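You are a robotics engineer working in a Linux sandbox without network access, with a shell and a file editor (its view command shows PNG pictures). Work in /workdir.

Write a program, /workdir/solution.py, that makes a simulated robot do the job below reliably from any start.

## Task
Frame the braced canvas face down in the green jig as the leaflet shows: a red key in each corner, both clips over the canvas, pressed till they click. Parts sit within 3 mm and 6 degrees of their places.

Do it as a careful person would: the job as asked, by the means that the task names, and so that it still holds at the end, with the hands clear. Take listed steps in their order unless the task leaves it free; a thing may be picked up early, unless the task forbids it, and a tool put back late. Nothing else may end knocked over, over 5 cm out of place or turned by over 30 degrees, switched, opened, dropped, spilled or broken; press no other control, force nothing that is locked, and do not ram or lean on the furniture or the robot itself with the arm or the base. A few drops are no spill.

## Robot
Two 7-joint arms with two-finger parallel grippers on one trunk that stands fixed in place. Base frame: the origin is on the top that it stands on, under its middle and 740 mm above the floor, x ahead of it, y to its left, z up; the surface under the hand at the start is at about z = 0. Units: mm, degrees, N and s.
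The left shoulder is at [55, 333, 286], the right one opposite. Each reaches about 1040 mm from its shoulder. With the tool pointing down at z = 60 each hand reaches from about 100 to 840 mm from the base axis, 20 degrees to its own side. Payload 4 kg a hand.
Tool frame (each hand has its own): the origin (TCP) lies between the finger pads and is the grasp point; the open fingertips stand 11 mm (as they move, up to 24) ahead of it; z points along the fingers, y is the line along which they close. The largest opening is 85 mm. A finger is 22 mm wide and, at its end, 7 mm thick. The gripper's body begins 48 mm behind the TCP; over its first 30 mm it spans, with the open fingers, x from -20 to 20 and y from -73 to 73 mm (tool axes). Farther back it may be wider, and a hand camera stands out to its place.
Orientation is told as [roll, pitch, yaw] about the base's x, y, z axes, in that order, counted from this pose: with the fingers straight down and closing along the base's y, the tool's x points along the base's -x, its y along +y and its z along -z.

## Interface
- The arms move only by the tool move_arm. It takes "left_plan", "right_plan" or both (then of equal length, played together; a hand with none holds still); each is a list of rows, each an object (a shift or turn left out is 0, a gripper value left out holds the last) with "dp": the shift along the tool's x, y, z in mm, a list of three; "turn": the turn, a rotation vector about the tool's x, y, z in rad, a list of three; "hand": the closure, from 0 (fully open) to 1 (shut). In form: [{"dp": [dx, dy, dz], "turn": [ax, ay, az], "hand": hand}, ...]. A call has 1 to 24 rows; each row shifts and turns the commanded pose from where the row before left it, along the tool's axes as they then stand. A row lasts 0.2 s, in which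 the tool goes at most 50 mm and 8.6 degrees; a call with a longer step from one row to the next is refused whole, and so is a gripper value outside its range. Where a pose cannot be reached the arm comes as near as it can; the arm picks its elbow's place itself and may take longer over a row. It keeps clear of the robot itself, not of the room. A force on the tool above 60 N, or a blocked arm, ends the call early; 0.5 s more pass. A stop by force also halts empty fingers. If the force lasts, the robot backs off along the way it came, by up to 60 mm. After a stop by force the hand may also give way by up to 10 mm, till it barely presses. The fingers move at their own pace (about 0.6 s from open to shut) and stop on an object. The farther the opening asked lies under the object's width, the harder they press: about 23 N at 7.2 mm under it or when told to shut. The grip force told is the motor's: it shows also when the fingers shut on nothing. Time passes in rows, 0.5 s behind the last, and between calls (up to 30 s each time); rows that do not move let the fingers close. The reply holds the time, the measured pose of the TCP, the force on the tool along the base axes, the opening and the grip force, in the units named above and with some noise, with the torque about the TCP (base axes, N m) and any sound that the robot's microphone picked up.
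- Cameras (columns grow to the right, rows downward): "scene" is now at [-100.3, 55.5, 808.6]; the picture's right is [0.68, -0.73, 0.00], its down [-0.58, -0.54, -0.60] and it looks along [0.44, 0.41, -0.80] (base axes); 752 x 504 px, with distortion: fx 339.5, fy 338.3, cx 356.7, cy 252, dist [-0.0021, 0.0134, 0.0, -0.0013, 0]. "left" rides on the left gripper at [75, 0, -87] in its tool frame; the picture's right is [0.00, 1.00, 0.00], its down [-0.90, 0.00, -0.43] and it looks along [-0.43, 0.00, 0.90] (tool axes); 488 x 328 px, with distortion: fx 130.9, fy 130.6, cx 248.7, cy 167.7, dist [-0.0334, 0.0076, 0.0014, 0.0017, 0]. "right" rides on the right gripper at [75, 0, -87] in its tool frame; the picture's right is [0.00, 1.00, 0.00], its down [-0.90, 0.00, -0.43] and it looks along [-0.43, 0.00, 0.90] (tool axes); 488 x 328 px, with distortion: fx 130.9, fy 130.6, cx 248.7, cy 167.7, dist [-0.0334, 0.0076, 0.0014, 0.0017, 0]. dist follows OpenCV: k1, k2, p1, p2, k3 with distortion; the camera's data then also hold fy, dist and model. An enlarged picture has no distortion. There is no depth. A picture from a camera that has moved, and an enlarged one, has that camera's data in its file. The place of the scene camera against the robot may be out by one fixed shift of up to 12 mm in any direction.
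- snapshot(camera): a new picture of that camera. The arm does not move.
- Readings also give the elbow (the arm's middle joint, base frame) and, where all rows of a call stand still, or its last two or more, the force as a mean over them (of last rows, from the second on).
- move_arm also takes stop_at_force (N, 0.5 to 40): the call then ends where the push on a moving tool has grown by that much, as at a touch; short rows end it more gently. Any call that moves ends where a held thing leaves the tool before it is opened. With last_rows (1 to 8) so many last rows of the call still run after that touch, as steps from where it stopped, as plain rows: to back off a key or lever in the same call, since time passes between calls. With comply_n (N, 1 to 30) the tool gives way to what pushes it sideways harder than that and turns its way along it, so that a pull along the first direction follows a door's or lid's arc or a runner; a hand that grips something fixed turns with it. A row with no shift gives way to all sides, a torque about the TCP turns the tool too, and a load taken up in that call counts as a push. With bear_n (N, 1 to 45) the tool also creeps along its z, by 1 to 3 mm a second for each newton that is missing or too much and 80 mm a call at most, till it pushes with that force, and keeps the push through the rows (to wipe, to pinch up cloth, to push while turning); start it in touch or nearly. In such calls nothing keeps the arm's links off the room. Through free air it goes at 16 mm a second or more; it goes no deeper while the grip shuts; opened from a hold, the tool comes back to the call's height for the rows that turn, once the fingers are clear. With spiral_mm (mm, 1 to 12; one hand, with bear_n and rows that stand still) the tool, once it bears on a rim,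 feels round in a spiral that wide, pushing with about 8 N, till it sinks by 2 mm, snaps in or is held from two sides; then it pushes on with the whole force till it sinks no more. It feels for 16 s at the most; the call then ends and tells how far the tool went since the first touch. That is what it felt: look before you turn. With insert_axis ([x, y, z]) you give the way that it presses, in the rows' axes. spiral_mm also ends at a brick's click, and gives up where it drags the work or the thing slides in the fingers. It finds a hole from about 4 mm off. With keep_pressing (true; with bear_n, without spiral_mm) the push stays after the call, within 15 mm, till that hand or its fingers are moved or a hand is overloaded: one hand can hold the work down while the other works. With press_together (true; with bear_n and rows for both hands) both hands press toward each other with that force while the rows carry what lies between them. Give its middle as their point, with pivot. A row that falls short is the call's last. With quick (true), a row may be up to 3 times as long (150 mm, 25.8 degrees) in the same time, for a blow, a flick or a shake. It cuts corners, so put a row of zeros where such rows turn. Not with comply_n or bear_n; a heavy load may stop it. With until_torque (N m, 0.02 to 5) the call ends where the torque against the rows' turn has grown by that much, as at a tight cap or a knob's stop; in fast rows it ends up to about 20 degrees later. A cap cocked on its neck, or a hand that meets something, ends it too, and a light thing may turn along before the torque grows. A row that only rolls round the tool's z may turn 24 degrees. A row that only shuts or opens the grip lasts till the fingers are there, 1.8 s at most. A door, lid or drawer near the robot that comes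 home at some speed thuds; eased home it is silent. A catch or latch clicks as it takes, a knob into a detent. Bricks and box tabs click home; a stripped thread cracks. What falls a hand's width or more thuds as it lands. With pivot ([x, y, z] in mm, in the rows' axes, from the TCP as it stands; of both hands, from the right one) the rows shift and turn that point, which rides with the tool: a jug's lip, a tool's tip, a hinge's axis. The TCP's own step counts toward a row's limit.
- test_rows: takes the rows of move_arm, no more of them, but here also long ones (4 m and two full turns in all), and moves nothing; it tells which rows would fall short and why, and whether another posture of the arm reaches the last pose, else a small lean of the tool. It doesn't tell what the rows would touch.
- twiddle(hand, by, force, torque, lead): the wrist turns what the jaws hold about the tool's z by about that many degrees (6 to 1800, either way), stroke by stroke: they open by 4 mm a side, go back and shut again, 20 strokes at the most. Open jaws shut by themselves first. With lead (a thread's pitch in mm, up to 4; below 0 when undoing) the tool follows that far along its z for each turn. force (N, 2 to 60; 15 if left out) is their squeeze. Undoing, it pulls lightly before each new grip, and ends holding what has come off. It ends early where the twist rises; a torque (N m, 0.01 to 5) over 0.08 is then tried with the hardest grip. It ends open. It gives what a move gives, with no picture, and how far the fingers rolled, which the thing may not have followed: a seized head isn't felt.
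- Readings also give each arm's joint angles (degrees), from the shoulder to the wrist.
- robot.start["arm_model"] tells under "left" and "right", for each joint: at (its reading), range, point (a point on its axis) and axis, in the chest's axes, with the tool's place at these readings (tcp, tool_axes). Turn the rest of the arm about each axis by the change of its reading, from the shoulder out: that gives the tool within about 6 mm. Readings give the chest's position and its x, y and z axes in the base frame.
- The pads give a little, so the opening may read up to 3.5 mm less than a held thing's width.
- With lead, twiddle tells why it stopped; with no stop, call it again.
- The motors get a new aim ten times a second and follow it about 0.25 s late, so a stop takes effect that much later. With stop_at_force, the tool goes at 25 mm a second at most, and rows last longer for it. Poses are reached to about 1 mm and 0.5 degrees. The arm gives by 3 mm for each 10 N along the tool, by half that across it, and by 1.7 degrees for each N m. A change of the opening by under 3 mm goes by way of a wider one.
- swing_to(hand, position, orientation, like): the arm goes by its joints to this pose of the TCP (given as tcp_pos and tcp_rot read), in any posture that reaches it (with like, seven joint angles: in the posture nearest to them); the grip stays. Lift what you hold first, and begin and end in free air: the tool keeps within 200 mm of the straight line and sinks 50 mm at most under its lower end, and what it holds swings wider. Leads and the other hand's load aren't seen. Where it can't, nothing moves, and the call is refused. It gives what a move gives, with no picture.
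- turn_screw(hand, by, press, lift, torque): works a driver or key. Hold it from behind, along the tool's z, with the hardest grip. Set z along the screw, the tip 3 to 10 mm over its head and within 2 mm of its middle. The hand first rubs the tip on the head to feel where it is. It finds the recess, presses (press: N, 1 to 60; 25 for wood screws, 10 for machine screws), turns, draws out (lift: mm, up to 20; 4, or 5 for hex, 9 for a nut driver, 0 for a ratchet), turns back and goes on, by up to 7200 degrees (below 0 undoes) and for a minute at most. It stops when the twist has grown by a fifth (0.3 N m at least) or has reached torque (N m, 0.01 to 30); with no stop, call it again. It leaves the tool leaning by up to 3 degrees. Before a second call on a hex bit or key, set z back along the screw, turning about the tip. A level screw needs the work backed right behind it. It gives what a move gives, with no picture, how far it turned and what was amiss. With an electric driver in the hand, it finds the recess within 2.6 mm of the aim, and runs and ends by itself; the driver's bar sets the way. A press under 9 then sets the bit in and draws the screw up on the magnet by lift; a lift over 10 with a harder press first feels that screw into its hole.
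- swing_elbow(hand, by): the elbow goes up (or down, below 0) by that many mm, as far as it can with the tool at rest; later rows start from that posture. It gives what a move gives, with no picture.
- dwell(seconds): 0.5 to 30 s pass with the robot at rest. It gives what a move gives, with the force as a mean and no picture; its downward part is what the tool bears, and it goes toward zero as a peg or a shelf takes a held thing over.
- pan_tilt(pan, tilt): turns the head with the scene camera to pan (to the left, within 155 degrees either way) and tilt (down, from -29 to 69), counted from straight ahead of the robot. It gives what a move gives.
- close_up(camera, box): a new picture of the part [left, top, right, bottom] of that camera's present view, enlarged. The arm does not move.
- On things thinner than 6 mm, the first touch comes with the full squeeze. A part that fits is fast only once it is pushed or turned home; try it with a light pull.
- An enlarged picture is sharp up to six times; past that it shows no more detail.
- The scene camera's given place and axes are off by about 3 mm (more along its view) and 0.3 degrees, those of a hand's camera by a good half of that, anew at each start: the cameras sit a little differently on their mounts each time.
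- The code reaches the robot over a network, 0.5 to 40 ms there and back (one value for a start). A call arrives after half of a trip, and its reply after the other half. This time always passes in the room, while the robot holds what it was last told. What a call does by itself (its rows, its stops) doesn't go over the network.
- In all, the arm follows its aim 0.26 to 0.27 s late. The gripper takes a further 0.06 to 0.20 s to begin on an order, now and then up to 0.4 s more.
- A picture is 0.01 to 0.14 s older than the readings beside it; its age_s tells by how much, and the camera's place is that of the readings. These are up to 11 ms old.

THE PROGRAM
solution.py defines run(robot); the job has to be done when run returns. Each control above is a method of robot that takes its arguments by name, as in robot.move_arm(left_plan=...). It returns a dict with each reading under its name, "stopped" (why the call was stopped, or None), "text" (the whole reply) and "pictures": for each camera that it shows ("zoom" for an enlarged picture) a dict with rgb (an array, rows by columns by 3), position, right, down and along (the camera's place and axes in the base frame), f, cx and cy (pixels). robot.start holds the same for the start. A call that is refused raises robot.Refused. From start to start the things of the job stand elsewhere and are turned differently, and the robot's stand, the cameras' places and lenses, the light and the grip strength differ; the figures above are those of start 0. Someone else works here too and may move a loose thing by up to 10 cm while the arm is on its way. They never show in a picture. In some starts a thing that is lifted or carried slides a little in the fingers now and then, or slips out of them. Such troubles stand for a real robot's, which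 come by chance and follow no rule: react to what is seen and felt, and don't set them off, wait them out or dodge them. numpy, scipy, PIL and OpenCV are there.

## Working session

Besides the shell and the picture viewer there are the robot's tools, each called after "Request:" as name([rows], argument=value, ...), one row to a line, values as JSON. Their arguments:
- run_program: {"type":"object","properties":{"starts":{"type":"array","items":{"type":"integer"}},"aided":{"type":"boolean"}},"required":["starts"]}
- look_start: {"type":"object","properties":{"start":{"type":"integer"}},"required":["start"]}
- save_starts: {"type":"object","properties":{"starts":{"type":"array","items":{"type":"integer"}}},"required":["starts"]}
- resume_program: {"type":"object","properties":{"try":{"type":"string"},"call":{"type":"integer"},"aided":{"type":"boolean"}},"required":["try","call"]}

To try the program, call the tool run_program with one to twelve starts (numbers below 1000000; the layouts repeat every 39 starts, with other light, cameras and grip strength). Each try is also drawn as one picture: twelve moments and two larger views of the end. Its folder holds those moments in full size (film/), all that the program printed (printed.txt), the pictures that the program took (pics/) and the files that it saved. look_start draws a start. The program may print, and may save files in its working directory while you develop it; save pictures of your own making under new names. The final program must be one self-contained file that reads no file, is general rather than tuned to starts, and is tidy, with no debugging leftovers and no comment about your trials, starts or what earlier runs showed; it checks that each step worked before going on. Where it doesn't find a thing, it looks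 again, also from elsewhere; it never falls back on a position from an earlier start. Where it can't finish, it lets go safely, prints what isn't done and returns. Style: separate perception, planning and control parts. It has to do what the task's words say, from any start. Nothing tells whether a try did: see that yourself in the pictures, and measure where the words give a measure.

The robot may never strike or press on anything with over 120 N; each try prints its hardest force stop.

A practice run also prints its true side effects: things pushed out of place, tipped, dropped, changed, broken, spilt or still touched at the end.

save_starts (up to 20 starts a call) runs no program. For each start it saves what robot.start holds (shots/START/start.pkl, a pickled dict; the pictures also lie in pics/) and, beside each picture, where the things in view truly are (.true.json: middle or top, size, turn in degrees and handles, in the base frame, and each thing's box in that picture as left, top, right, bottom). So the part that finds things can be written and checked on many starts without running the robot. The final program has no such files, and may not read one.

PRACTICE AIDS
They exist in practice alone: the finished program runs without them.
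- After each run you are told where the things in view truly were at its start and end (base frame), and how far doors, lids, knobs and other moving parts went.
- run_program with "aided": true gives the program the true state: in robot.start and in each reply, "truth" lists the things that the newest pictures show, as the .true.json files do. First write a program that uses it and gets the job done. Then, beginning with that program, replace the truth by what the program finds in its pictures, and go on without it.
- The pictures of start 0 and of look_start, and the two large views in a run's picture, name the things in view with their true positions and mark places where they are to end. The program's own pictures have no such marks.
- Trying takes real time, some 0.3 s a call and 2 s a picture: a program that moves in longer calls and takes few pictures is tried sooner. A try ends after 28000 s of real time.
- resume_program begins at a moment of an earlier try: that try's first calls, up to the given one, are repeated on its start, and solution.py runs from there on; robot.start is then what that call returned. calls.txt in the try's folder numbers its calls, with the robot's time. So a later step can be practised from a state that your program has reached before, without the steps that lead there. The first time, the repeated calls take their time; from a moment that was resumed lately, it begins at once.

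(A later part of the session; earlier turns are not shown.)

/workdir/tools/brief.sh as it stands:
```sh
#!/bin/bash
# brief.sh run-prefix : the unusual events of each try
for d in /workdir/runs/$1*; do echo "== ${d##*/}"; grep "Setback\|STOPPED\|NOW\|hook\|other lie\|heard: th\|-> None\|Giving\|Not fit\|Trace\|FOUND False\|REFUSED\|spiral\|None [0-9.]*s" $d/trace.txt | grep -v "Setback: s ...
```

Request:
run_program(starts=[119,120,124,127,128,132,134,136])

```text
start 119: the program ran to its end; ended at 1627 s after 575 calls; force stops 0; side effects: none; picture: runs/025_start119/film.png
truly, at the start (base frame, mm): long frame moulding middle [311.0, 500.0, 15.0], turned 2.0 degrees; butterfly key middle [511.0, 729.0, 8.0], turned -85.0 degrees; short frame moulding middle [154.0, 140.0, 11.0], turned 143.0 degrees; butterfly key middle [379.0, 606.0, 8.0], turned 24.0 degrees; long frame moulding middle [106.0, 612.0, 15.0], turned 166.0 degrees; butterfly key middle [132.0, 517.0, 8.0], turned -126.0 degrees; short frame moulding middle [275.0, 16.0, 11.0], turned 180.0 degrees; butterfly key middle [320.0, 793.0, 8.0], turned 57.0 degrees; braced canvas middle [259.0, -100.0, 8.0], turned -9.0 degrees; canvas clip middle [482.0, 575.0, 8.0], turned -170.0 degrees; canvas clip middle [277.0, 654.0, 8.0], turned 62.0 degrees; picture frame leaflet middle [563.0, 298.0, 133.0], turned -93.0 degrees
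truly, at the end (base frame, mm): long frame moulding middle [216.0, 300.0, 27.0], turned -90.0 degrees; butterfly key middle [511.0, 729.0, 8.0], turned -85.0 degrees; short frame moulding middle [101.0, 539.0, 11.0], turned -45.0 degrees; butterfly key middle [379.0, 606.0, 8.0], turned 24.0 degrees; long frame moulding middle [374.0, 300.0, 27.0], turned 90.0 degrees; butterfly key middle [155.0, 537.0, 8.0], turned -143.0 degrees; short frame moulding middle [275.0, 16.0, 11.0], turned 180.0 degrees; butterfly key middle [320.0, 793.0, 8.0], turned 57.0 degrees; braced canvas middle [259.0, -100.0, 8.0], turned -9.0 degrees; canvas clip middle [482.0, 575.0, 8.0], turned -170.0 degrees; canvas clip middle [277.0, 654.0, 8.0], turned 62.0 degrees; grooved post middle [206.0, -369.0, 79.0], turned 180.0 degrees; grooved post middle [206.0, -427.0, 79.0], turned 180.0 degrees; grooved post middle [264.0, -369.0, 79.0], turned 180.0 degrees; square pot rim middle [230.0, -263.0, 9.0], turned -90.0 degrees; post block middle [235.0, -398.0, 12.0], turned -90.0 degrees
[1627|575] END real 2460 cpu 1084 pics 373 fitted 2

start 120: the program ran to its end; ended at 370 s after 210 calls; force stops 0; side effects: none; picture: runs/025_start120/film.png
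truly, at the start (base frame, mm): long frame moulding middle [302.0, 198.0, 15.0], turned -14.0 degrees; butterfly key middle [265.0, 489.0, 8.0], turned 46.0 degrees; short frame moulding middle [380.0, -176.0, 11.0], turned -178.0 degrees; long frame moulding middle [300.0, 283.0, 15.0], turned 0.0 degrees; butterfly key middle [135.0, 87.0, 8.0], turned 164.0 degrees; short frame moulding middle [321.0, -249.0, 11.0], turned -174.0 degrees; butterfly key middle [297.0, 408.0, 8.0], turned 65.0 degrees; braced canvas middle [327.0, -420.0, 8.0], turned 9.0 degrees; canvas clip middle [135.0, 341.0, 8.0], turned -154.0 degrees; canvas clip middle [376.0, 434.0, 8.0], turned 20.0 degrees; picture frame leaflet middle [605.0, -46.0, 133.0], turned -88.0 degrees
truly, at the end (base frame, mm): long frame moulding middle [216.0, 0.0, 27.0], turned -90.0 degrees; butterfly key middle [265.0, 489.0, 8.0], turned 46.0 degrees; short frame moulding middle [295.0, -104.0, 23.0], turned 0.0 degrees; long frame moulding middle [374.0, -1.0, 27.0], turned 90.0 degrees; butterfly key middle [135.0, 87.0, 8.0], turned 164.0 degrees; short frame moulding middle [296.0, 103.0, 23.0], turned -180.0 degrees; butterfly key middle [297.0, 408.0, 8.0], turned 65.0 degrees; braced canvas middle [327.0, -420.0, 8.0], turned 9.0 degrees; canvas clip middle [135.0, 341.0, 8.0], turned -154.0 degrees; canvas clip middle [376.0, 434.0, 8.0], turned 20.0 degrees; picture frame leaflet middle [605.0, -46.0, 133.0], turned -88.0 degrees
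[ 120| 55] REFUSED swing_to was refused: it found no way there; nothing moved
[ 122| 56] REFUSED swing_to was refused: it found no way there; nothing moved
[ 123| 57] REFUSED swing_to was refused: it found no way there; nothing moved
[ 217|101] REFUSED swing_to was refused: it found no way there; nothing moved
[ 219|102] REFUSED swing_to was refused: it found no way there; nothing moved
[ 221|103] REFUSED swing_to was refused: it found no way there; nothing moved
[ 370|204] END real 598 cpu 104 pics 94 fitted 4

start 124: the program ran to its end; ended at 460 s after 246 calls; force stops 0; side effects: none; picture: runs/025_start124/film.png
truly, at the start (base frame, mm): long frame moulding middle [266.0, 95.0, 15.0], turned 1.0 degrees; butterfly key middle [275.0, 329.0, 8.0], turned 109.0 degrees; short frame moulding middle [235.0, -294.0, 11.0], turned -177.0 degrees; butterfly key middle [89.0, 167.0, 8.0], turned -104.0 degrees; long frame moulding middle [308.0, 192.0, 15.0], turned -2.0 degrees; butterfly key middle [195.0, 268.0, 8.0], turned 89.0 degrees; short frame moulding middle [362.0, -390.0, 11.0], turned -7.0 degrees; butterfly key middle [353.0, 280.0, 8.0], turned -146.0 degrees; braced canvas middle [238.0, -517.0, 8.0], turned 4.0 degrees; canvas clip middle [12.0, 179.0, 8.0], turned -30.0 degrees; canvas clip middle [438.0, 269.0, 8.0], turned 27.0 degrees; picture frame leaflet middle [587.0, -25.0, 133.0], turned -86.0 degrees; grooved post middle [264.0, -769.0, 79.0], turned 180.0 degrees; square pot rim middle [230.0, -663.0, 9.0], turned -90.0 degrees; grooved post middle [206.0, -769.0, 79.0], turned 180.0 degrees; grooved post middle [264.0, -827.0, 79.0], turned 180.0 degrees
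truly, at the end (base frame, mm): long frame moulding middle [374.0, -100.0, 27.0], turned 90.0 degrees; butterfly key middle [275.0, 329.0, 8.0], turned 109.0 degrees; short frame moulding middle [295.0, 4.0, 23.0], turned 180.0 degrees; butterfly key middle [89.0, 167.0, 8.0], turned -104.0 degrees; long frame moulding middle [216.0, -100.0, 27.0], turned -90.0 degrees; butterfly key middle [195.0, 268.0, 8.0], turned 89.0 degrees; short frame moulding middle [295.0, -204.0, 23.0], turned 0.0 degrees; butterfly key middle [353.0, 280.0, 8.0], turned -146.0 degrees; braced canvas middle [238.0, -517.0, 8.0], turned 4.0 degrees; canvas clip middle [12.0, 179.0, 8.0], turned -30.0 degrees; canvas clip middle [438.0, 269.0, 8.0], turned 27.0 degrees; picture frame leaflet middle [587.0, -25.0, 133.0], turned -86.0 degrees
[ 185| 83] REFUSED swing_to was refused: it found no way there; nothing moved
[ 187| 84] REFUSED swing_to was refused: it found no way there; nothing moved
[ 188| 85] REFUSED swing_to was refused: it found no way there; nothing moved
[ 190| 96] REFUSED swing_to was refused: it found no way there; nothing moved
[ 208|106] REFUSED swing_to was refused: it found no way there; nothing moved
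[ 274|126] REFUSED swing_to was refused: it found no way there; nothing moved
[ 280|127] REFUSED swing_to was refused: it found no way there; nothing moved
[ 281|128] REFUSED swing_to was refused: it found no way there; nothing moved
[ 460|238] END real 710 cpu 148 pics 117 fitted 4

start 127: the program ran to its end; ended at 285 s after 162 calls; force stops 0; side effects: none; picture: runs/025_start127/film.png
truly, at the start (base frame, mm): long frame moulding middle [302.0, 275.0, 15.0], turned 1.0 degrees; butterfly key middle [289.0, 159.0, 8.0], turned -154.0 degrees; short frame moulding middle [178.0, -218.0, 11.0], turned 177.0 degrees; butterfly key middle [345.0, 355.0, 8.0], turned 171.0 degrees; long frame moulding middle [340.0, 528.0, 15.0], turned -167.0 degrees; butterfly key middle [177.0, 184.0, 8.0], turned -161.0 degrees; short frame moulding middle [245.0, -293.0, 11.0], turned -176.0 degrees; butterfly key middle [495.0, 332.0, 8.0], turned -64.0 degrees; braced canvas middle [254.0, -408.0, 8.0], turned -176.0 degrees; canvas clip middle [226.0, 349.0, 8.0], turned 170.0 degrees; canvas clip middle [281.0, 365.0, 8.0], turned 15.0 degrees; picture frame leaflet middle [585.0, 46.0, 133.0], turned -101.0 degrees
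truly, at the end (base frame, mm): long frame moulding middle [217.0, 0.0, 27.0], turned -90.0 degrees; butterfly key middle [289.0, 159.0, 8.0], turned -154.0 degrees; short frame moulding middle [295.0, 104.0, 23.0], turned 180.0 degrees; butterfly key middle [345.0, 355.0, 8.0], turned 171.0 degrees; long frame moulding middle [374.0, 0.0, 27.0], turned 90.0 degrees; butterfly key middle [177.0, 184.0, 8.0], turned -161.0 degrees; short frame moulding middle [295.0, -104.0, 23.0], turned 0.0 degrees; butterfly key middle [495.0, 332.0, 8.0], turned -64.0 degrees; braced canvas middle [254.0, -408.0, 8.0], turned -176.0 degrees; canvas clip middle [226.0, 349.0, 8.0], turned 170.0 degrees; canvas clip middle [281.0, 365.0, 8.0], turned 15.0 degrees; picture frame leaflet middle [585.0, 46.0, 133.0], turned -101.0 degrees
[ 285|162] END real 493 cpu 94 pics 86 fitted 4

start 128: the program ran to its end; ended at 355 s after 197 calls; force stops 0; side effects: none; picture: runs/025_start128/film.png
truly, at the start (base frame, mm): long frame moulding middle [301.0, 105.0, 15.0], turned 173.0 degrees; butterfly key middle [214.0, 377.0, 8.0], turned -57.0 degrees; short frame moulding middle [267.0, -277.0, 11.0], turned 179.0 degrees; butterfly key middle [96.0, 128.0, 8.0], turned 114.0 degrees; long frame moulding middle [324.0, 231.0, 15.0], turned -12.0 degrees; butterfly key middle [440.0, -10.0, 8.0], turned -115.0 degrees; short frame moulding middle [265.0, -345.0, 11.0], turned -180.0 degrees; butterfly key middle [352.0, 329.0, 8.0], turned 131.0 degrees; braced canvas middle [324.0, -510.0, 8.0], turned 173.0 degrees; canvas clip middle [259.0, 434.0, 8.0], turned -72.0 degrees; canvas clip middle [161.0, 343.0, 8.0], turned 135.0 degrees; picture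 frame leaflet middle [579.0, 5.0, 133.0], turned -95.0 degrees; square pot rim middle [230.0, -663.0, 9.0], turned -90.0 degrees; grooved post middle [264.0, -769.0, 79.0], turned 180.0 degrees
truly, at the end (base frame, mm): long frame moulding middle [374.0, -100.0, 27.0], turned 90.0 degrees; butterfly key middle [214.0, 377.0, 8.0], turned -57.0 degrees; short frame moulding middle [294.0, -204.0, 23.0], turned 0.0 degrees; butterfly key middle [96.0, 128.0, 8.0], turned 114.0 degrees; long frame moulding middle [216.0, -100.0, 27.0], turned -90.0 degrees; butterfly key middle [440.0, -10.0, 8.0], turned -115.0 degrees; short frame moulding middle [295.0, 4.0, 23.0], turned 180.0 degrees; butterfly key middle [352.0, 329.0, 8.0], turned 131.0 degrees; braced canvas middle [324.0, -510.0, 8.0], turned 173.0 degrees; canvas clip middle [259.0, 434.0, 8.0], turned -72.0 degrees; canvas clip middle [161.0, 343.0, 8.0], turned 135.0 degrees; picture frame leaflet middle [579.0, 5.0, 133.0], turned -95.0 degrees
[  97| 42] REFUSED swing_to was refused: it found no way there; nothing moved
[  98| 43] REFUSED swing_to was refused: it found no way there; nothing moved
[ 100| 44] REFUSED swing_to was refused: it found no way there; nothing moved
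[ 191| 87] REFUSED swing_to was refused: it found no way there; nothing moved
[ 192| 88] REFUSED swing_to was refused: it found no way there; nothing moved
[ 355|192] END real 567 cpu 82 pics 90 fitted 4

start 132: the program ran to its end; ended at 788 s after 235 calls; force stops 0; side effects: none; picture: runs/025_start132/film.png
truly, at the start (base frame, mm): long frame moulding middle [195.0, 518.0, 15.0], turned -4.0 degrees; butterfly key middle [147.0, 613.0, 8.0], turned 49.0 degrees; short frame moulding middle [100.0, 110.0, 11.0], turned -9.0 degrees; long frame moulding middle [300.0, 583.0, 15.0], turned 0.0 degrees; butterfly key middle [67.0, 700.0, 8.0], turned 87.0 degrees; short frame moulding middle [177.0, 20.0, 11.0], turned 3.0 degrees; butterfly key middle [466.0, 681.0, 8.0], turned 39.0 degrees; braced canvas middle [203.0, -98.0, 8.0], turned 10.0 degrees; canvas clip middle [66.0, 627.0, 8.0], turned 130.0 degrees; canvas clip middle [289.0, 734.0, 8.0], turned -12.0 degrees; picture frame leaflet middle [536.0, 219.0, 133.0], turned -97.0 degrees; square pot rim middle [230.0, -263.0, 9.0], turned -90.0 degrees; grooved post middle [264.0, -369.0, 79.0], turned 180.0 degrees
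truly, at the end (base frame, mm): long frame moulding middle [373.0, 300.0, 27.0], turned 90.0 degrees; butterfly key middle [150.0, 601.0, 8.0], turned 4.0 degrees; short frame moulding middle [100.0, 110.0, 11.0], turned -9.0 degrees; long frame moulding middle [185.0, 711.0, 15.0], turned 70.0 degrees; butterfly key middle [67.0, 700.0, 8.0], turned 87.0 degrees; short frame moulding middle [177.0, 20.0, 11.0], turned 3.0 degrees; braced canvas middle [203.0, -98.0, 8.0], turned 10.0 degrees; canvas clip middle [66.0, 627.0, 8.0], turned 130.0 degrees; canvas clip middle [289.0, 734.0, 8.0], turned -12.0 degrees
[ 754|234] Giving up: no long moulding can be brought to its place
[ 788|235] Not fitted: 1 x long moulding, 2 x short moulding, 4 x key, 1 x canvas, 2 x clip
[ 788|235] END real 1369 cpu 611 pics 156 fitted 1

start 134: the program ran to its end; ended at 252 s after 142 calls; force stops 0; side effects: none; picture: runs/025_start134/film.png
truly, at the start (base frame, mm): long frame moulding middle [262.0, 155.0, 15.0], turned -8.0 degrees; butterfly key middle [574.0, 194.0, 8.0], turned -20.0 degrees; short frame moulding middle [115.0, -182.0, 11.0], turned -42.0 degrees; butterfly key middle [34.0, 136.0, 8.0], turned 81.0 degrees; long frame moulding middle [274.0, 230.0, 15.0], turned 0.0 degrees; butterfly key middle [79.0, 35.0, 8.0], turned 13.0 degrees; short frame moulding middle [291.0, -328.0, 11.0], turned -175.0 degrees; butterfly key middle [406.0, 419.0, 8.0], turned 4.0 degrees; braced canvas middle [321.0, -453.0, 8.0], turned 6.0 degrees; canvas clip middle [184.0, 437.0, 8.0], turned -112.0 degrees; canvas clip middle [253.0, 378.0, 8.0], turned 68.0 degrees; picture frame leaflet middle [576.0, -111.0, 133.0], turned -97.0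 degrees
truly, at the end (base frame, mm): long frame moulding middle [217.0, -50.0, 27.0], turned -90.0 degrees; butterfly key middle [574.0, 194.0, 8.0], turned -20.0 degrees; short frame moulding middle [295.0, -154.0, 23.0], turned 0.0 degrees; butterfly key middle [34.0, 136.0, 8.0], turned 81.0 degrees; long frame moulding middle [374.0, -51.0, 27.0], turned 90.0 degrees; butterfly key middle [79.0, 35.0, 8.0], turned 13.0 degrees; short frame moulding middle [295.0, 53.0, 23.0], turned 180.0 degrees; butterfly key middle [406.0, 419.0, 8.0], turned 4.0 degrees; braced canvas middle [321.0, -453.0, 8.0], turned 6.0 degrees; canvas clip middle [184.0, 437.0, 8.0], turned -112.0 degrees; canvas clip middle [253.0, 378.0, 8.0], turned 68.0 degrees; picture frame leaflet middle [547.0, -221.0, 133.0], turned -85.0 degrees
[ 252|142] END real 439 cpu 81 pics 66 fitted 4

start 136: the program ran to its end; ended at 534 s after 272 calls; force stops 0; side effects: none; picture: runs/025_start136/film.png
truly, at the start (base frame, mm): long frame moulding middle [295.0, 111.0, 15.0], turned 1.0 degrees; butterfly key middle [280.0, 60.0, 8.0], turned -148.0 degrees; short frame moulding middle [385.0, -312.0, 11.0], turned 179.0 degrees; butterfly key middle [68.0, 179.0, 8.0], turned -111.0 degrees; long frame moulding middle [244.0, 186.0, 15.0], turned -3.0 degrees; butterfly key middle [193.0, 400.0, 8.0], turned 157.0 degrees; short frame moulding middle [326.0, -381.0, 11.0], turned 180.0 degrees; butterfly key middle [176.0, 267.0, 8.0], turned -178.0 degrees; braced canvas middle [307.0, -507.0, 8.0], turned 170.0 degrees; canvas clip middle [117.0, -14.0, 8.0], turned 62.0 degrees; canvas clip middle [461.0, 306.0, 8.0], turned -33.0 degrees; picture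 frame leaflet middle [609.0, -30.0, 133.0], turned -88.0 degrees; square pot rim middle [230.0, -663.0, 9.0], turned -90.0 degrees; grooved post middle [264.0, -769.0, 79.0], turned 180.0 degrees
truly, at the end (base frame, mm): long frame moulding middle [374.0, -101.0, 27.0], turned 90.0 degrees; butterfly key middle [280.0, 60.0, 8.0], turned -148.0 degrees; short frame moulding middle [295.0, 3.0, 23.0], turned -180.0 degrees; butterfly key middle [68.0, 179.0, 8.0], turned -111.0 degrees; long frame moulding middle [216.0, -101.0, 27.0], turned -90.0 degrees; butterfly key middle [193.0, 400.0, 8.0], turned 157.0 degrees; short frame moulding middle [295.0, -204.0, 23.0], turned 0.0 degrees; butterfly key middle [176.0, 267.0, 8.0], turned -178.0 degrees; braced canvas middle [307.0, -507.0, 8.0], turned 170.0 degrees; canvas clip middle [117.0, -14.0, 8.0], turned 62.0 degrees; canvas clip middle [461.0, 306.0, 8.0], turned -33.0 degrees; picture frame leaflet middle [632.0, -32.0, 133.0], turned -84.0 degrees
[ 266|119] REFUSED swing_to was refused: it found no way there; nothing moved
[ 266|119] REFUSED swing_to was refused: it found no way there; nothing moved
[ 266|119] REFUSED swing_to was refused: it found no way there; nothing moved
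[ 277|129] REFUSED swing_to was refused: it found no way there; nothing moved
[ 534|268] END real 829 cpu 185 pics 128 fitted 4
```

```bash
cd /workdir; tools/brief.sh 025 | cut -c1-140
```

```text
== 025_start119
[ 128| 64] NOW short m (209 779 0|40.8)
[ 174| 82] NOW short m (357 728 0|-4.7)
[ 220| 99] NOW short m (150 755 0|-88.6)
[ 265|117] NOW short m1 (519 -43 0|135.6)
[ 330|157] PLAN short m1 left (519 -43 0|135.6) -> None (78 515 22|135 t50) lean 0 gc 0.0
[ 353|163] Setback: a short m is not where it was seen
[ 353|166] PLAN short m1 left (451 -99 0|134.8) -> None (78 515 22|135 t50) lean 0 gc 0.0
[ 591|230] Setback: a short m is not where it was seen
[ 634|246] FOUND False 10 cpu 45
[ 667|260] Setback: a short m is not where it was seen
[ 733|285] FOUND False 10 cpu 65
[ 904|334] FOUND False 10 cpu 103
[ 968|375] Setback: a short m is not where it was seen
[1038|394] Setback: a short m is not where it was seen
[1113|413] FOUND False 10 cpu 58
[1283|472] FOUND False 10 cpu 126
[1627|575] FOUND False 10 cpu 242
== 025_start120
[ 120| 55] REFUSED swing_to was refused: it found no way there; nothing moved
[ 122| 56] REFUSED swing_to was refused: it found no way there; nothing moved
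[ 123| 57] REFUSED swing_to was refused: it found no way there; nothing moved
[ 123| 57] Setback: swing_to was refused: it found no way there; nothing moved
[ 210| 99] FOUND False 10 cpu 15
[ 217|101] REFUSED swing_to was refused: it found no way there; nothing moved
[ 219|102] REFUSED swing_to was refused: it found no way there; nothing moved
[ 221|103] REFUSED swing_to was refused: it found no way there; nothing moved
[ 221|103] Setback: swing_to was refused: it found no way there; nothing moved
[ 326|177] Setback: a short m is not where it was seen
== 025_start124
[ 141| 71] NOW long m (601 -337 0|2.2)
[ 185| 83] REFUSED swing_to was refused: it found no way there; nothing moved
[ 187| 84] REFUSED swing_to was refused: it found no way there; nothing moved
[ 188| 85] REFUSED swing_to was refused: it found no way there; nothing moved
[ 188| 85] Setback: swing_to was refused: it found no way there; nothing moved
[ 190| 96] REFUSED swing_to was refused: it found no way there; nothing moved
[ 208|106] REFUSED swing_to was refused: it found no way there; nothing moved
[ 270|125] FOUND False 10 cpu 15
[ 274|126] REFUSED swing_to was refused: it found no way there; nothing moved
[ 280|127] REFUSED swing_to was refused: it found no way there; nothing moved
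[ 281|128] REFUSED swing_to was refused: it found no way there; nothing moved
[ 281|128] Setback: swing_to was refused: it found no way there; nothing moved
[ 331|162] Setback: the fingers came down on something at a long m
[ 334|167] Setback: a long m is not where it was seen
== 025_start127
[  66| 41] hook failed AttributeError("'NoneType' object has no attribute 'side'")
[ 105| 61] PLAN long m left (339 528 0|-167.0) -> None (339 498 0|-167.0) lean -12 gc 1.0
[ 151| 77] PLAN long m left (339 528 0|-167.0) -> None (339 498 0|-167.0) lean -12 gc 1.0
== 025_start128
[  97| 42] REFUSED swing_to was refused: it found no way there; nothing moved
[  98| 43] REFUSED swing_to was refused: it found no way there; nothing moved
[ 100| 44] REFUSED swing_to was refused: it found no way there; nothing moved
[ 100| 44] Setback: swing_to was refused: it found no way there; nothing moved
[ 179| 84] FOUND False 10 cpu 14
[ 191| 87] REFUSED swing_to was refused: it found no way there; nothing moved
[ 192| 88] REFUSED swing_to was refused: it found no way there; nothing moved
== 025_start132
[ 127| 65] NOW long m (530 758 0|-92.2)
[ 172| 83] NOW long m (178 735 0|46.1)
[ 222| 95] STOPPED swing_to stopped (left hand): the held thing left the tool [array([250. , 686.7, 253.6])]
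[ 222| 95]     heard: thud
[ 276|127] FOUND False 10 cpu 10
[ 278|138] PLAN long m1 left (191 728 7|70 t7) -> None (317 635 22|90 t50) lean 0 gc 0.8
[ 337|144] Setback: a long m is not where it was seen
[ 448|173] PLAN long m1 left (178 710 0|70.7) -> None (317 635 22|90 t50) lean 0 gc 0.8
[ 511|177] Setback: a long m is not where it was seen
[ 511|186] PLAN long m1 left (181 719 0|70.5) -> None (317 635 22|90 t50) lean 0 gc 0.8
[ 573|190] Setback: a long m is not where it was seen
[ 573|198] PLAN long m1 left (180 717 0|70.5) -> None (317 635 22|90 t50) lean 0 gc 0.8
[ 626|202] Setback: a long m is not where it was seen
[ 626|211] PLAN long m3 None 33.3s
[ 720|230] PLAN long m3 None 32.6s
[ 754|234] Setback: a long m cannot be taken where it seemed to lie
[ 754|234] PLAN long m3 None 39.0s
[ 754|234] Giving up: no long m can be brought to its place
[ 788|235] Not fitted: 1 x long m, 2 x short m, 4 x key, 1 x canvas, 2 x clip
== 025_start134
[ 108| 51] NOW long m (482 326 0|0.1)
[ 108| 51] hook failed AttributeError("'NoneType' object has no attribute 'side'")
== 025_start136
[ 117| 62] NOW long m (262 359 0|89.3)
[ 187| 93] NOW long m (582 -379 0|-52.9)
[ 233|109] NOW long m (361 371 0|7.7)
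[ 266|119] REFUSED swing_to was refused: it found no way there; nothing moved
[ 266|119] REFUSED swing_to was refused: it found no way there; nothing moved
[ 266|119] REFUSED swing_to was refused: it found no way there; nothing moved
[ 266|119] Setback: swing_to was refused: it found no way there; nothing moved
[ 277|129] REFUSED swing_to was refused: it found no way there; nothing moved
[ 307|143]   route None 6.5s
[ 336|148] FOUND False 10 cpu 22
[ 452|212] Setback: the fingers came down on something at a short m
[ 456|217] Setback: a short m is not where it was seen
```

```bash
cd /workdir && sed -n '/NOW short moulding1/,$p' runs/025_start119/trace.txt | cut -c1-210 | head -120
```

```text
[ 265|117] NOW short moulding1 (519.0 -43.7 0.0|135.6)
[ 265|117] PLAN long moulding left (106.6 615.2 0.0|166.2) -> 1 (376.2 299.6 12.0|90.0) lean 0 gc 0.0 open 52 cost 1.7 0.6s
[ 281|123]   rec long moulding OK (106.3 615.3 -0.6|166.1) d (0.3 -0.1 -0.6|-0.0) 0.92:0.76 0.81  [61, 62, 63]
[ 287|126]   grip 34.0 F 24 err [ 0.6  0.2 -0.4]
[ 292|130]   inhand long moulding 0.89:0.70 (0.3 0.2 0.9|0.2 -0.1 -0.2) [64, 65]
[ 299|133]   lower left -1.0 part-seat (-0.1 -0.9 -1.0|-0.3 -0.1 -0.1) F [-0.9 -0.5 -0.7]
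[ 302|138]   rec long moulding OK (377.3 299.9 11.0|89.9) d (0.2 -1.1 -1.0|-0.1) 0.92:0.75 0.70  [66, 67, 68]
[ 302|138] FITTED long moulding 1 (0.2 -1.1 0.0|-0.1) 68
[ 302|138] PLAN long moulding left (310.7 496.3 0.0|2.0) -> 0 (213.2 299.7 12.0|-90.0) lean 36 gc 3.7 open 52 cost 6.0 1.3s
[ 308|142]   rec long moulding OK (309.4 496.5 -1.1|2.2) d (-1.3 0.2 -1.1|0.1) 0.94:0.84  [69, 70]
[ 314|145]   grip 33.9 F 25 err [ 1.2  0.1 -0.3]
[ 319|149]   inhand long moulding 0.88:0.83 (-0.9 -0.1 0.1|-0.0 -0.1 0.2) [71, 72]
[ 327|153]   lower left -0.6 part-seat (-1.1 0.7 -0.6|0.1 0.2 0.1) F [-0.6 -0.6  0.1]
[ 330|157]   rec long moulding OK (212.3 300.2 10.8|-89.9) d (-0.5 -0.9 -1.2|0.1) 0.92:0.82  [73, 74]
[ 330|157] FITTED long moulding 0 (-0.5 -0.9 0.0|0.1) 74
[ 330|157] PLAN short moulding1 left (519.0 -43.7 0.0|135.6) -> None (78.8 515.8 22.4|135.0 t50) lean 0 gc 0.0 open 40 cost 1.8 12.3s
[ 353|163]   rec short moulding1 NO (497.5 -58.6 0.0|-42.2) d (4.9 25.6 0.0|-177.8) 0.00:0.01 -0.00 alt 0.00 0.00 0.00 0.00 0.00 [75, 76, 77]
[ 353|163] Setback: a short moulding is not where it was seen
[ 353|166]   rec short moulding1 OK (451.6 -99.1 -0.2|134.8) d (0.0 0.0 -0.2|-0.0) 0.81:0.70 alt 0.71 0.56 0.37 0.34 [78, 79, 80]
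[ 353|166] FOUND True 11 cpu 12
[ 353|166] PLAN short moulding1 left (451.6 -99.1 0.0|134.8) -> None (78.8 515.8 22.4|135.0 t50) lean 0 gc 0.0 open 40 cost 0.9 14.6s
[ 386|170]   rec short moulding1 OK (451.4 -99.4 -1.0|134.8) d (-0.0 0.3 -1.0|-0.0) 0.93:0.82 0.85 alt 0.67 0.37 0.41 0.43 0.31 [81, 82, 83]
[ 395|173]   grip 22.0 F 25 err [-0.1  0.3  0.1]
[ 397|174]   route 3 0.9s
[ 410|179]   inhand short moulding1 0.86:0.80 (0.4 0.0 0.6|-0.2 -0.1 0.1) [84, 85]
[ 418|181]   lower left -15.0 part-seat (0.6 -11.3 -9.8|0.1 -0.2 -0.2) F [0.6 0.6 1. ]
[ 422|185]   rec short moulding OK (112.7 538.6 11.5|-37.3 t12) d (6.2 -0.4 -0.2|-0.4 t2) 0.54: alt 0.37 0.33 0.54 0.32 [86]
[ 422|187]   rec short moulding NO (109.1 541.8 11.1|-36.3 t12) d (1.4 -0.0 0.0|0.4) 0.63:0.08 alt 0.22 0.32 0.60 0.26 [87, 88]
[ 422|187]   rec short moulding OK (118.8 532.0 11.9|-38.4 t7) d (0.1 -2.4 -0.6|-0.4 t3) 0.55: alt 0.31 0.34 0.51 0.36 [86]
[ 422|189]   rec short moulding NO (118.4 536.2 12.8|-35.9 t9) d (-2.8 0.7 0.8|2.1 t2) 0.51:0.04 0.19 alt 0.25 0.24 0.51 0.28 [89, 90]
[ 422|189]   rec short moulding OK (104.3 544.6 9.8|-37.0 t11) d (1.9 -1.7 0.1|1.3 t1) 0.54: alt 0.38 0.33 0.57 0.36 [86]
[ 422|190]   rec short moulding NO (104.1 544.5 9.8|-36.4 t13) d (1.8 -1.8 0.1|1.9 t2) 0.54:0.09 alt 0.15 0.15 0.38 0.20 [91]
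[ 422|190]   rec short moulding OK (77.6 556.8 -0.1|-45.0) d (2.0 -5.1 -0.1|-1.4) 0.64: alt 0.37 0.37 0.50 0.58 [86]
[ 422|191]   rec short moulding NO (80.4 553.8 -0.4|-45.2) d (6.0 -5.4 -0.4|-1.7) 0.53:-0.00 alt 0.25 0.27 0.37 0.37 [92]
[ 422|191]   rec short moulding OK (75.9 560.9 4.1|-44.0 t18) d (-4.3 -8.8 -2.6|-5.3) 0.53: alt 0.38 0.41 0.51 0.45 [86]
[ 422|192]   rec short moulding NO (79.2 558.0 4.9|-43.1 t21) d (0.1 -9.2 -2.0|-4.8 t3) 0.49:0.01 alt 0.29 0.30 0.38 0.34 [93]
[ 472|198] see [241.  629.3   0. ] 82 left 97
[ 472|199]   rec short moulding OK (98.7 537.0 0.4|-45.1) d (5.7 -12.3 0.4|-5.2) 0.71:0.43 alt 0.23 0.22 0.53 0.35 [86, 97]
[ 472|201]   rec short moulding2 OK (100.1 538.8 -0.5|-45.4) d (5.6 -10.0 -0.5|-5.4) 0.55:0.52 0.59 alt 0.30 0.12 0.14 0.22 [98, 99]
[ 472|201]   rec short moulding NO (106.6 541.6 9.7|-40.2 t5) d (1.1 3.3 -0.7|0.3 t3) 0.61:0.23 alt 0.21 0.19 0.53 0.31 [86, 97]
[ 472|203]   rec short moulding NO (104.8 541.2 10.0|-39.8 t7) d (0.0 1.9 -0.3|0.6 t2) 0.60:0.63 0.23 alt 0.18 0.17 0.47 0.25 [100, 101]
[ 491|204] see [105.9 544.4  32.3] 2 left 102
[ 510|206] see [126.7 335.8   0. ] 1 left 103
[ 510|207]   rec short moulding OK (98.2 536.3 -0.5|-45.2) d (-2.8 -4.1 -0.5|-1.1) 0.82:0.63 0.63 alt 0.22 0.20 0.64 0.34 [86, 97, 102, 103]
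[ 510|209]   rec short moulding OK (98.2 536.6 -0.6|-45.3) d (-2.9 -3.9 -0.6|-1.2) 0.93:0.80  [104, 105]
[ 525|210] see [116.8 533.7  34.2] 2 left 106
[ 525|211]   rec short moulding OK (98.2 536.5 -0.5|-45.3) d (-2.2 -3.9 -0.5|-1.2) 0.83:0.68 0.64 alt 0.25 0.21 0.68 0.37 86..106
[ 525|213]   rec short moulding OK (97.9 536.6 -1.2|-45.3) d (-2.4 -4.0 -1.2|-1.3) 0.93:0.79 0.76  [107, 108]
[ 546|214] see [ 77.3 559.3  11. ] 2 left 109
[ 546|215]   rec short moulding OK (98.1 536.5 -0.6|-45.3) d (-2.1 -3.8 -0.6|-1.3) 0.84:0.71 0.65 alt 0.27 0.23 0.70 0.39 86..109
[ 546|217]   rec short moulding OK (97.9 536.2 -1.9|-45.3) d (-2.0 -4.1 -1.9|-1.3) 0.94:0.82 0.79  [110, 111]
[ 546|217]   rec short moulding NO (103.1 542.7 9.3|-45.2 t25) d (-0.1 4.5 -1.9|0.5 t2) 0.50:0.26 0.27 alt 0.24 0.23 0.56 0.36 86..109
[ 546|219]   rec short moulding NO (102.7 543.1 8.9|-45.1 t26) d (-0.6 4.3 -2.2|0.9) 0.51:0.19 0.41 alt 0.29 0.32 0.52 0.42 [112, 113]
[ 570|220] see [134.8 447.8   0. ] 2 left 114
[ 570|221]   rec short moulding NO (103.2 542.4 8.8|-45.2 t25) d (-0.3 4.8 -2.5|0.2 t2) 0.52:0.28 0.29 alt 0.25 0.24 0.57 0.36 86..114
[ 570|223]   rec short moulding OK (105.2 541.0 8.3|-45.9 t27) d (2.1 4.9 -3.2|-1.8 t3) 0.54:0.41 0.37 alt 0.25 0.23 0.51 0.38 [115, 116]
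[ 570|223]   rec short moulding OK (97.9 536.3 0.2|-45.3 t1) d (-2.6 -6.5 -9.7|-1.0 t10) 0.85:0.72 0.66  86..114
[ 570|225]   rec short moulding OK (98.8 535.0 8.3|-43.7 t11) d (-0.1 -7.9 -2.0|-0.5 t1) 0.72:0.69 0.44 alt 0.15 0.46 0.83 0.35 [117, 118]
[ 570|225] FOUND True 11 cpu 144
[ 570|225] PLAN short moulding left (98.8 535.0 8.3|-43.7 t11) -> 0 (294.7 406.6 12.0|180.0) lean -12 gc 0.7 open 52 cost 1.7 1.1s
[ 591|230]   rec short moulding NO (99.6 532.8 6.4|-43.6 t13) d (1.8 -0.8 -2.3|-0.0 t2) 0.52:0.78 0.04 alt 0.41 0.47 0.48 0.49 [119, 120, 121]
[ 591|230] Setback: a short moulding is not where it was seen
[ 591|231]   rec short moulding OK (100.4 536.6 6.9|-44.5 t4) d (0.6 -4.0 -0.1|0.1) 0.57: alt 0.31 0.25 0.54 0.37 [122]
[ 591|233]   rec short moulding NO (99.3 534.3 5.1|-45.5 t6) d (1.3 -6.4 -1.9|-0.9 t2) 0.46:0.79 0.25 alt 0.28 0.29 0.51 0.32 [123, 124]
[ 591|233]   rec short moulding OK (101.2 536.6 10.7|-43.9 t7) d (2.2 -6.1 -0.1|1.5 t1) 0.54: alt 0.19 0.25 0.48 0.35 [122]
[ 591|235]   rec short moulding NO (101.4 536.7 9.6|-43.9 t7) d (2.1 -5.9 -1.3|1.5 t2) 0.42:0.79 0.02 alt 0.05 0.24 0.43 0.33 [125, 126]
[ 634|242] see [265.7 484.2   0. ] 50 left 131
[ 634|244]   rec short moulding NO (100.6 535.9 9.0|-42.7 t10) d (-0.4 -4.7 -1.2|-2.2) 0.53:0.65 -0.06 alt 0.27 0.24 0.40 0.31 [122, 131, 132]
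[ 634|246]   rec short moulding NO (101.0 535.6 9.8|-42.2 t9) d (0.2 -4.7 -0.5|-1.7 t1) 0.60:0.45 -0.07 alt 0.36 0.40 0.56 0.53 [133, 134]
[ 634|246] FOUND False 10 cpu 45
[ 634|254]   rec short moulding NO (101.2 535.0 10.0|-42.7 t10) d (-3.6 -6.7 -0.3|-1.3 t2) 0.52:0.51 -0.11 alt 0.35 0.37 0.57 0.31 135..142
[ 634|256]   rec short moulding NO (100.0 536.1 9.7|-41.8 t11) d (-5.2 -6.7 -0.4|-0.5) 0.61:0.44 -0.12 alt 0.37 0.41 0.55 0.49 [143, 144]
[ 634|256]   rec short moulding OK (108.1 536.8 10.6|-43.4 t4) d (-0.7 -0.6 -0.9|-0.1 t5) 0.74:0.61 0.51 alt 0.37 0.34 0.47 0.43 135..142
[ 634|256] FOUND True 11 cpu 16
[ 634|256] PLAN short moulding left (108.1 536.8 10.6|-43.4 t4) -> 0 (294.7 406.6 12.0|180.0) lean -12 gc 0.7 open 52 cost 2.5 0.4s
[ 667|260]   rec short moulding NO (100.0 538.2 15.2|-45.3 t2) d (-6.6 -4.4 5.1|-2.0 t3) 0.63:0.42 0.03 alt 0.40 0.31 0.49 0.36 [145, 146, 147]
[ 667|260] Setback: a short moulding is not where it was seen
[ 667|261]   rec short moulding OK (100.2 536.4 10.5|-44.7 t6) d (3.3 -5.3 -0.5|0.5) 0.62: alt 0.25 0.20 0.50 0.32 [148]
[ 667|263]   rec short moulding NO (100.2 536.7 11.7|-44.7 t6) d (3.2 -5.1 0.8|0.5) 0.45:0.73 0.06 alt 0.19 0.20 0.44 0.29 [149, 150]
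[ 667|263]   rec short moulding OK (100.0 536.4 8.2|-44.8 t5) d (2.7 2.9 -0.4|4.6) 0.63: alt 0.39 0.21 0.52 0.30 [148]
[ 667|265]   rec short moulding NO (100.5 536.4 7.5|-44.7 t5) d (3.0 3.3 -1.1|4.6 t2) 0.49:0.77 0.01 alt 0.39 0.25 0.47 0.31 [151, 152]
[ 667|265]   rec short moulding OK (102.4 543.6 7.3|-45.2 t25) d (-3.8 5.7 -2.7|-0.8) 0.56: alt 0.26 0.23 0.59 0.35 [148]
[ 667|267]   rec short moulding NO (101.7 543.2 8.2|-45.4 t21) d (-4.1 5.4 -1.6|-1.5 t5) 0.66:0.49 0.25 alt 0.22 0.27 0.49 0.23 [153, 154]
[ 667|267]   rec short moulding2 OK (100.4 539.7 -0.2|-45.2) d (19.0 1.1 -0.2|-0.5) 0.71:0.48 0.71 alt 0.46 0.40 0.22 0.37 [148]
[ 667|269]   rec short moulding NO (87.1 548.1 -1.2|-45.3) d (3.6 -2.2 -1.2|-0.5) 0.62:0.14 0.14 alt 0.34 0.23 0.55 0.29 [155, 156]
[ 667|269]   rec short moulding OK (98.4 536.9 -0.3|-45.3) d (0.6 -3.4 -0.3|-0.1) 0.70: alt 0.26 0.23 0.71 0.36 [148]
[ 667|271]   rec short moulding OK (98.5 536.6 -1.4|-45.3) d (0.9 -3.5 -1.4|-0.1) 0.89:0.77 0.81  [157, 158]
[ 667|271]   rec short moulding NO (91.6 554.9 8.2|-45.3 t26) d (-0.6 8.3 -4.2|-0.6) 0.44: alt 0.25 0.23 0.53 0.34 [148]
[ 667|273]   rec short moulding NO (90.1 555.3 8.9|-45.3 t22) d (-2.0 8.0 -3.2|-0.7 t5) 0.56:0.07 0.01 alt 0.27 0.30 0.53 0.31 [159, 160]
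[ 719|279] see [242.1 488.2   0. ] 34 left 164
[ 733|282] see [ 83.7 551.3  18.4] 2 left 166
[ 733|283]   rec short moulding OK (98.2 536.5 -0.5|-45.3) d (-1.6 -5.5 -0.5|-1.2) 0.82:0.73 0.65  [148, 164, 165, 166]
[ 733|285]   rec short moulding OK (98.0 536.4 -1.7|-45.3) d (-1.7 -5.7 -1.7|-1.2) 0.93:0.75 0.78  [167, 168]
[ 733|285] FOUND False 10 cpu 65
[ 733|292]   rec short moulding NO (97.8 540.6 6.1|-44.4 t4) d (1.7 -2.6 -2.7|0.2 t8) 0.77:0.14 0.73 alt 0.32 0.33 0.78 0.46 169..175
[ 733|294]   rec short moulding2 OK (97.3 542.6 8.1|-45.5 t8) d (0.2 -1.7 -0.4|-0.6 t7) 0.85:0.71 0.53 alt 0.61 0.23 0.32 0.58 [176, 177]
[ 770|300]   rec short moulding NO (264.2 19.0 22.1|179.8) d (0.5 -3.4 0.1|-0.1) 0.59:-0.03 0.66 alt 0.27 0.32 0.60 0.36 [179, 180, 181, 182]
[ 770|302]   rec short moulding NO (258.2 18.9 22.3|179.9) d (6.4 -3.3 0.3|0.0) 0.68:0.59 0.32 alt 0.21 0.50 0.60 0.35 [183, 184]
[ 801|309] see [289.2 806.    0. ] 119 left 189
[ 801|311]   rec short moulding2 OK (98.8 543.6 3.5|-45.2) d (15.4 1.2 3.5|-0.9) 0.69:0.59 0.42 alt 0.60 0.27 0.26 0.43 169..190
[ 823|313] see [264.7  19.1  33. ] 2 left 191
[ 823|316]   rec short moulding NO (98.5 541.1 6.5|-44.9 t4) d (2.1 -0.7 -2.0|-0.6 t6) 0.74:0.19 0.65 alt 0.32 0.23 0.70 0.37 169..193
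[ 823|317]   rec short moulding NO (91.4 538.2 8.5|-47.8 t5) d (-0.8 -7.7 0.2|-3.4) 0.46: alt 0.50 0.48 0.58 0.37 [194]
[ 848|318] see [-28.8 -18.    0. ] 17 left 195
[ 855|321] see [ 78.7 383.8   0. ] 1 left 196
[ 855|322] see [703.9 280.4   0. ] 75 None 197
[ 878|324] see [-61.5  19.9   0. ] 4 left 197
[ 878|325]   route 3 1.1s
[ 889|328] see [ 123.1 -361.8    0. ] 5 left 198
[ 889|329]   route 4 0.5s
[ 904|333] see [712.2 449.3   0. ] 17 left 199
[ 904|334] FOUND False 10 cpu 103
[ 904|335]   rec short moulding NO (306.4 420.7 12.0|-179.5) d (-11.7 -14.1 -0.0|0.5) 0.41:0.23  [200]
[ 912|337] see [294.7 406.6  34. ] 2 left 201
[ 912|340]   rec short moulding NO (313.0 425.4 13.3|179.9) d (-18.2 -18.9 1.3|-0.1) 0.40:0.19 0.02  [201, 202, 203]
[ 917|341] see [294.7 406.6  34. ] 2 left 204
[ 917|344]   rec short moulding NO (298.2 409.7 11.6|180.0) d (-3.5 -3.1 -0.4|0.0) 0.25:0.34 0.31  [204, 205, 206]
[ 925|348]   rec short moulding NO (306.0 419.0 12.1|-179.8) d (-11.3 -12.4 0.1|0.2) 0.38:0.12  [208]
[ 930|349] see [294.6 192.8  34. ] 2 right 209
[ 930|352]   rec short moulding NO (286.4 178.8 12.8|-0.2) d (-8.2 -14.0 0.8|-0.2) 0.34:0.24 0.02  [209, 210, 211]
```

```bash
cd /workdir && sed -n '/held thing left/,$p' runs/025_start132/trace.txt | grep -v "^.\{10\} see" | cut -c1-190 | grep -v "rec.*NO" | head -60
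```

```text
[ 222| 95] STOPPED swing_to stopped (left hand): the held thing left the tool; the commanded pose is now the measured one [array([250. , 686.7, 253.6])]
[ 222| 95]     heard: thud
[ 222| 95] Setback: stopped (left hand): the held thing left the tool; the commanded pose is now the measured one
[ 246|115]   route 3 0.7s
[ 276|127] FOUND False 10 cpu 10
[ 278|130]   rec long moulding OK (187.8 703.2 -0.0|-109.6) d (-3.3 5.7 -0.0|0.0) 0.69: alt 0.48 0.51 0.44 0.45 0.55 0.39 [73]
[ 278|132]   rec long moulding OK (185.3 696.3 0.1|-109.6) d (-5.2 -12.8 0.1|0.3) 0.65: alt 0.38 0.42 0.32 0.41 0.32 0.27 [73]
[ 278|134]   rec long moulding OK (198.4 733.3 0.2|-109.6) d (4.6 7.3 0.2|-0.0) 0.61: alt 0.54 0.57 0.45 0.48 0.39 0.34 [73]
[ 278|136]   rec long moulding OK (195.0 725.8 7.2|-110.0 t5) d (6.5 6.9 -0.7|-0.1 t1) 0.63: alt 0.54 0.57 0.43 0.42 0.39 0.37 [73]
[ 278|138]   rec long moulding1 OK (191.4 728.3 7.6|70.2 t7) d (5.4 2.8 -0.2|-179.9 t6) 0.66:0.48 0.59 alt 0.64 0.45 0.40 0.36 0.43 0.30 [80, 81]
[ 278|138] FOUND True 11 cpu 25
[ 278|138] PLAN long moulding1 left (191.4 728.3 7.6|70.2 t7) -> None (317.8 635.9 22.4|90.2 t50) lean 0 gc 0.8 open 40 cost 2.4 24.4s
[ 337|144] Setback: a long moulding is not where it was seen
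[ 337|152]   rec long moulding1 OK (175.0 693.7 7.9|70.4 t4) d (-2.0 -0.0 -1.3|-0.6 t6) 0.57:0.48 0.62 alt 0.40 0.53 0.24 0.40 0.32 0.39 [91, 92]
[ 416|162]   rec long moulding1 OK (91.4 313.7 6.3|-141.3 t4) d (7.2 3.9 -0.4|177.7 t2) 0.61: alt 0.00 0.57 0.46 0.34 0.40 0.31 [101]
[ 448|173]   rec long moulding1 OK (178.2 710.0 -0.4|70.7) d (1.6 -2.6 -0.4|-179.9) 0.63:0.59 0.36 alt 0.45 0.43 0.32 0.28 0.46 0.34 [109, 110]
[ 448|173] FOUND True 11 cpu 137
[ 448|173] PLAN long moulding1 left (178.2 710.0 0.0|70.7) -> None (317.8 635.9 22.4|90.2 t50) lean 0 gc 0.8 open 40 cost 1.5 21.8s
[ 511|177] Setback: a long moulding is not where it was seen
[ 511|186]   rec long moulding1 OK (181.4 719.0 -1.0|70.5) d (-0.3 0.9 -1.0|-0.1) 0.62:0.54 0.41 alt 0.53 0.44 0.26 0.31 0.33 0.45 [121, 122]
[ 511|186] FOUND True 11 cpu 34
[ 511|186] PLAN long moulding1 left (181.4 719.0 0.0|70.5) -> None (317.8 635.9 22.4|90.2 t50) lean 0 gc 0.8 open 40 cost 1.3 21.8s
[ 573|190] Setback: a long moulding is not where it was seen
[ 573|198]   rec long moulding1 OK (180.8 717.5 -0.9|70.5) d (5.2 -2.7 -0.9|179.9) 0.67:0.58 0.54 alt 0.62 0.43 0.28 0.27 0.46 0.26 [132, 133]
[ 573|198] FOUND True 11 cpu 25
[ 573|198] PLAN long moulding1 left (180.8 717.5 0.0|70.5) -> None (317.8 635.9 22.4|90.2 t50) lean 0 gc 0.8 open 40 cost 1.3 21.1s
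[ 626|202] Setback: a long moulding is not where it was seen
[ 626|211]   rec long moulding3 OK (179.3 713.5 -0.6|-109.6 t33) d (2.9 -2.7 -3.8|-0.2 t10) 0.94:0.78 0.89 alt 0.53 0.72 0.63 0.75 0.50 0.51 [137, 138, 139, 140]
[ 626|211] FOUND True 11 cpu 36
[ 626|211] PLAN long moulding3 None 33.3s
[ 626|211] PLAN long moulding left (194.6 515.5 0.0|-4.0) -> 1 (376.3 300.1 12.0|90.2) lean -12 gc 0.7 open 52 cost 2.4 0.6s
[ 696|216]   rec long moulding OK (194.7 515.0 0.2|-4.0) d (0.2 -0.6 0.2|-0.1) 0.95:0.78 0.79  [146, 147, 148]
[ 703|219]   grip 33.9 F 27 err [-0.1  0.1 -0.2]
[ 710|222]   inhand long moulding 0.82:0.74 (0.0 0.1 0.2|0.0 -0.1 -0.0) [149]
[ 718|225]   lower left -0.2 part-seat (-0.5 -0.3 -0.2|-0.1 0.2 -0.1) F [-0.6 -0.6 -0.2]
[ 720|230]   rec long moulding OK (377.0 299.5 11.7|90.0) d (-0.5 -0.7 -0.3|-0.1) 0.90:0.79 0.72  [150, 151, 152]
[ 720|230] FITTED long moulding 1 (-0.5 -0.7 0.0|-0.1) 152
[ 720|230] PLAN long moulding3 None 32.6s
[ 754|234]   rec long moulding3 OK (178.6 706.6 -5.1|-109.3 t34) d (6.6 4.0 -3.0|1.4 t2) 0.85:0.87 0.56 alt 0.53 0.77 0.71 0.37 0.35 0.34 0.40 [153, 154, 155]
[ 754|234] Setback: a long moulding cannot be taken where it seemed to lie
[ 754|234] PLAN long moulding3 None 39.0s
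[ 754|234] Giving up: no long moulding can be brought to its place
[ 788|235] Not fitted: 1 x long moulding, 2 x short moulding, 4 x key, 1 x canvas, 2 x clip
[ 788|235] END real 1369 cpu 611 pics 156 fitted 1
```

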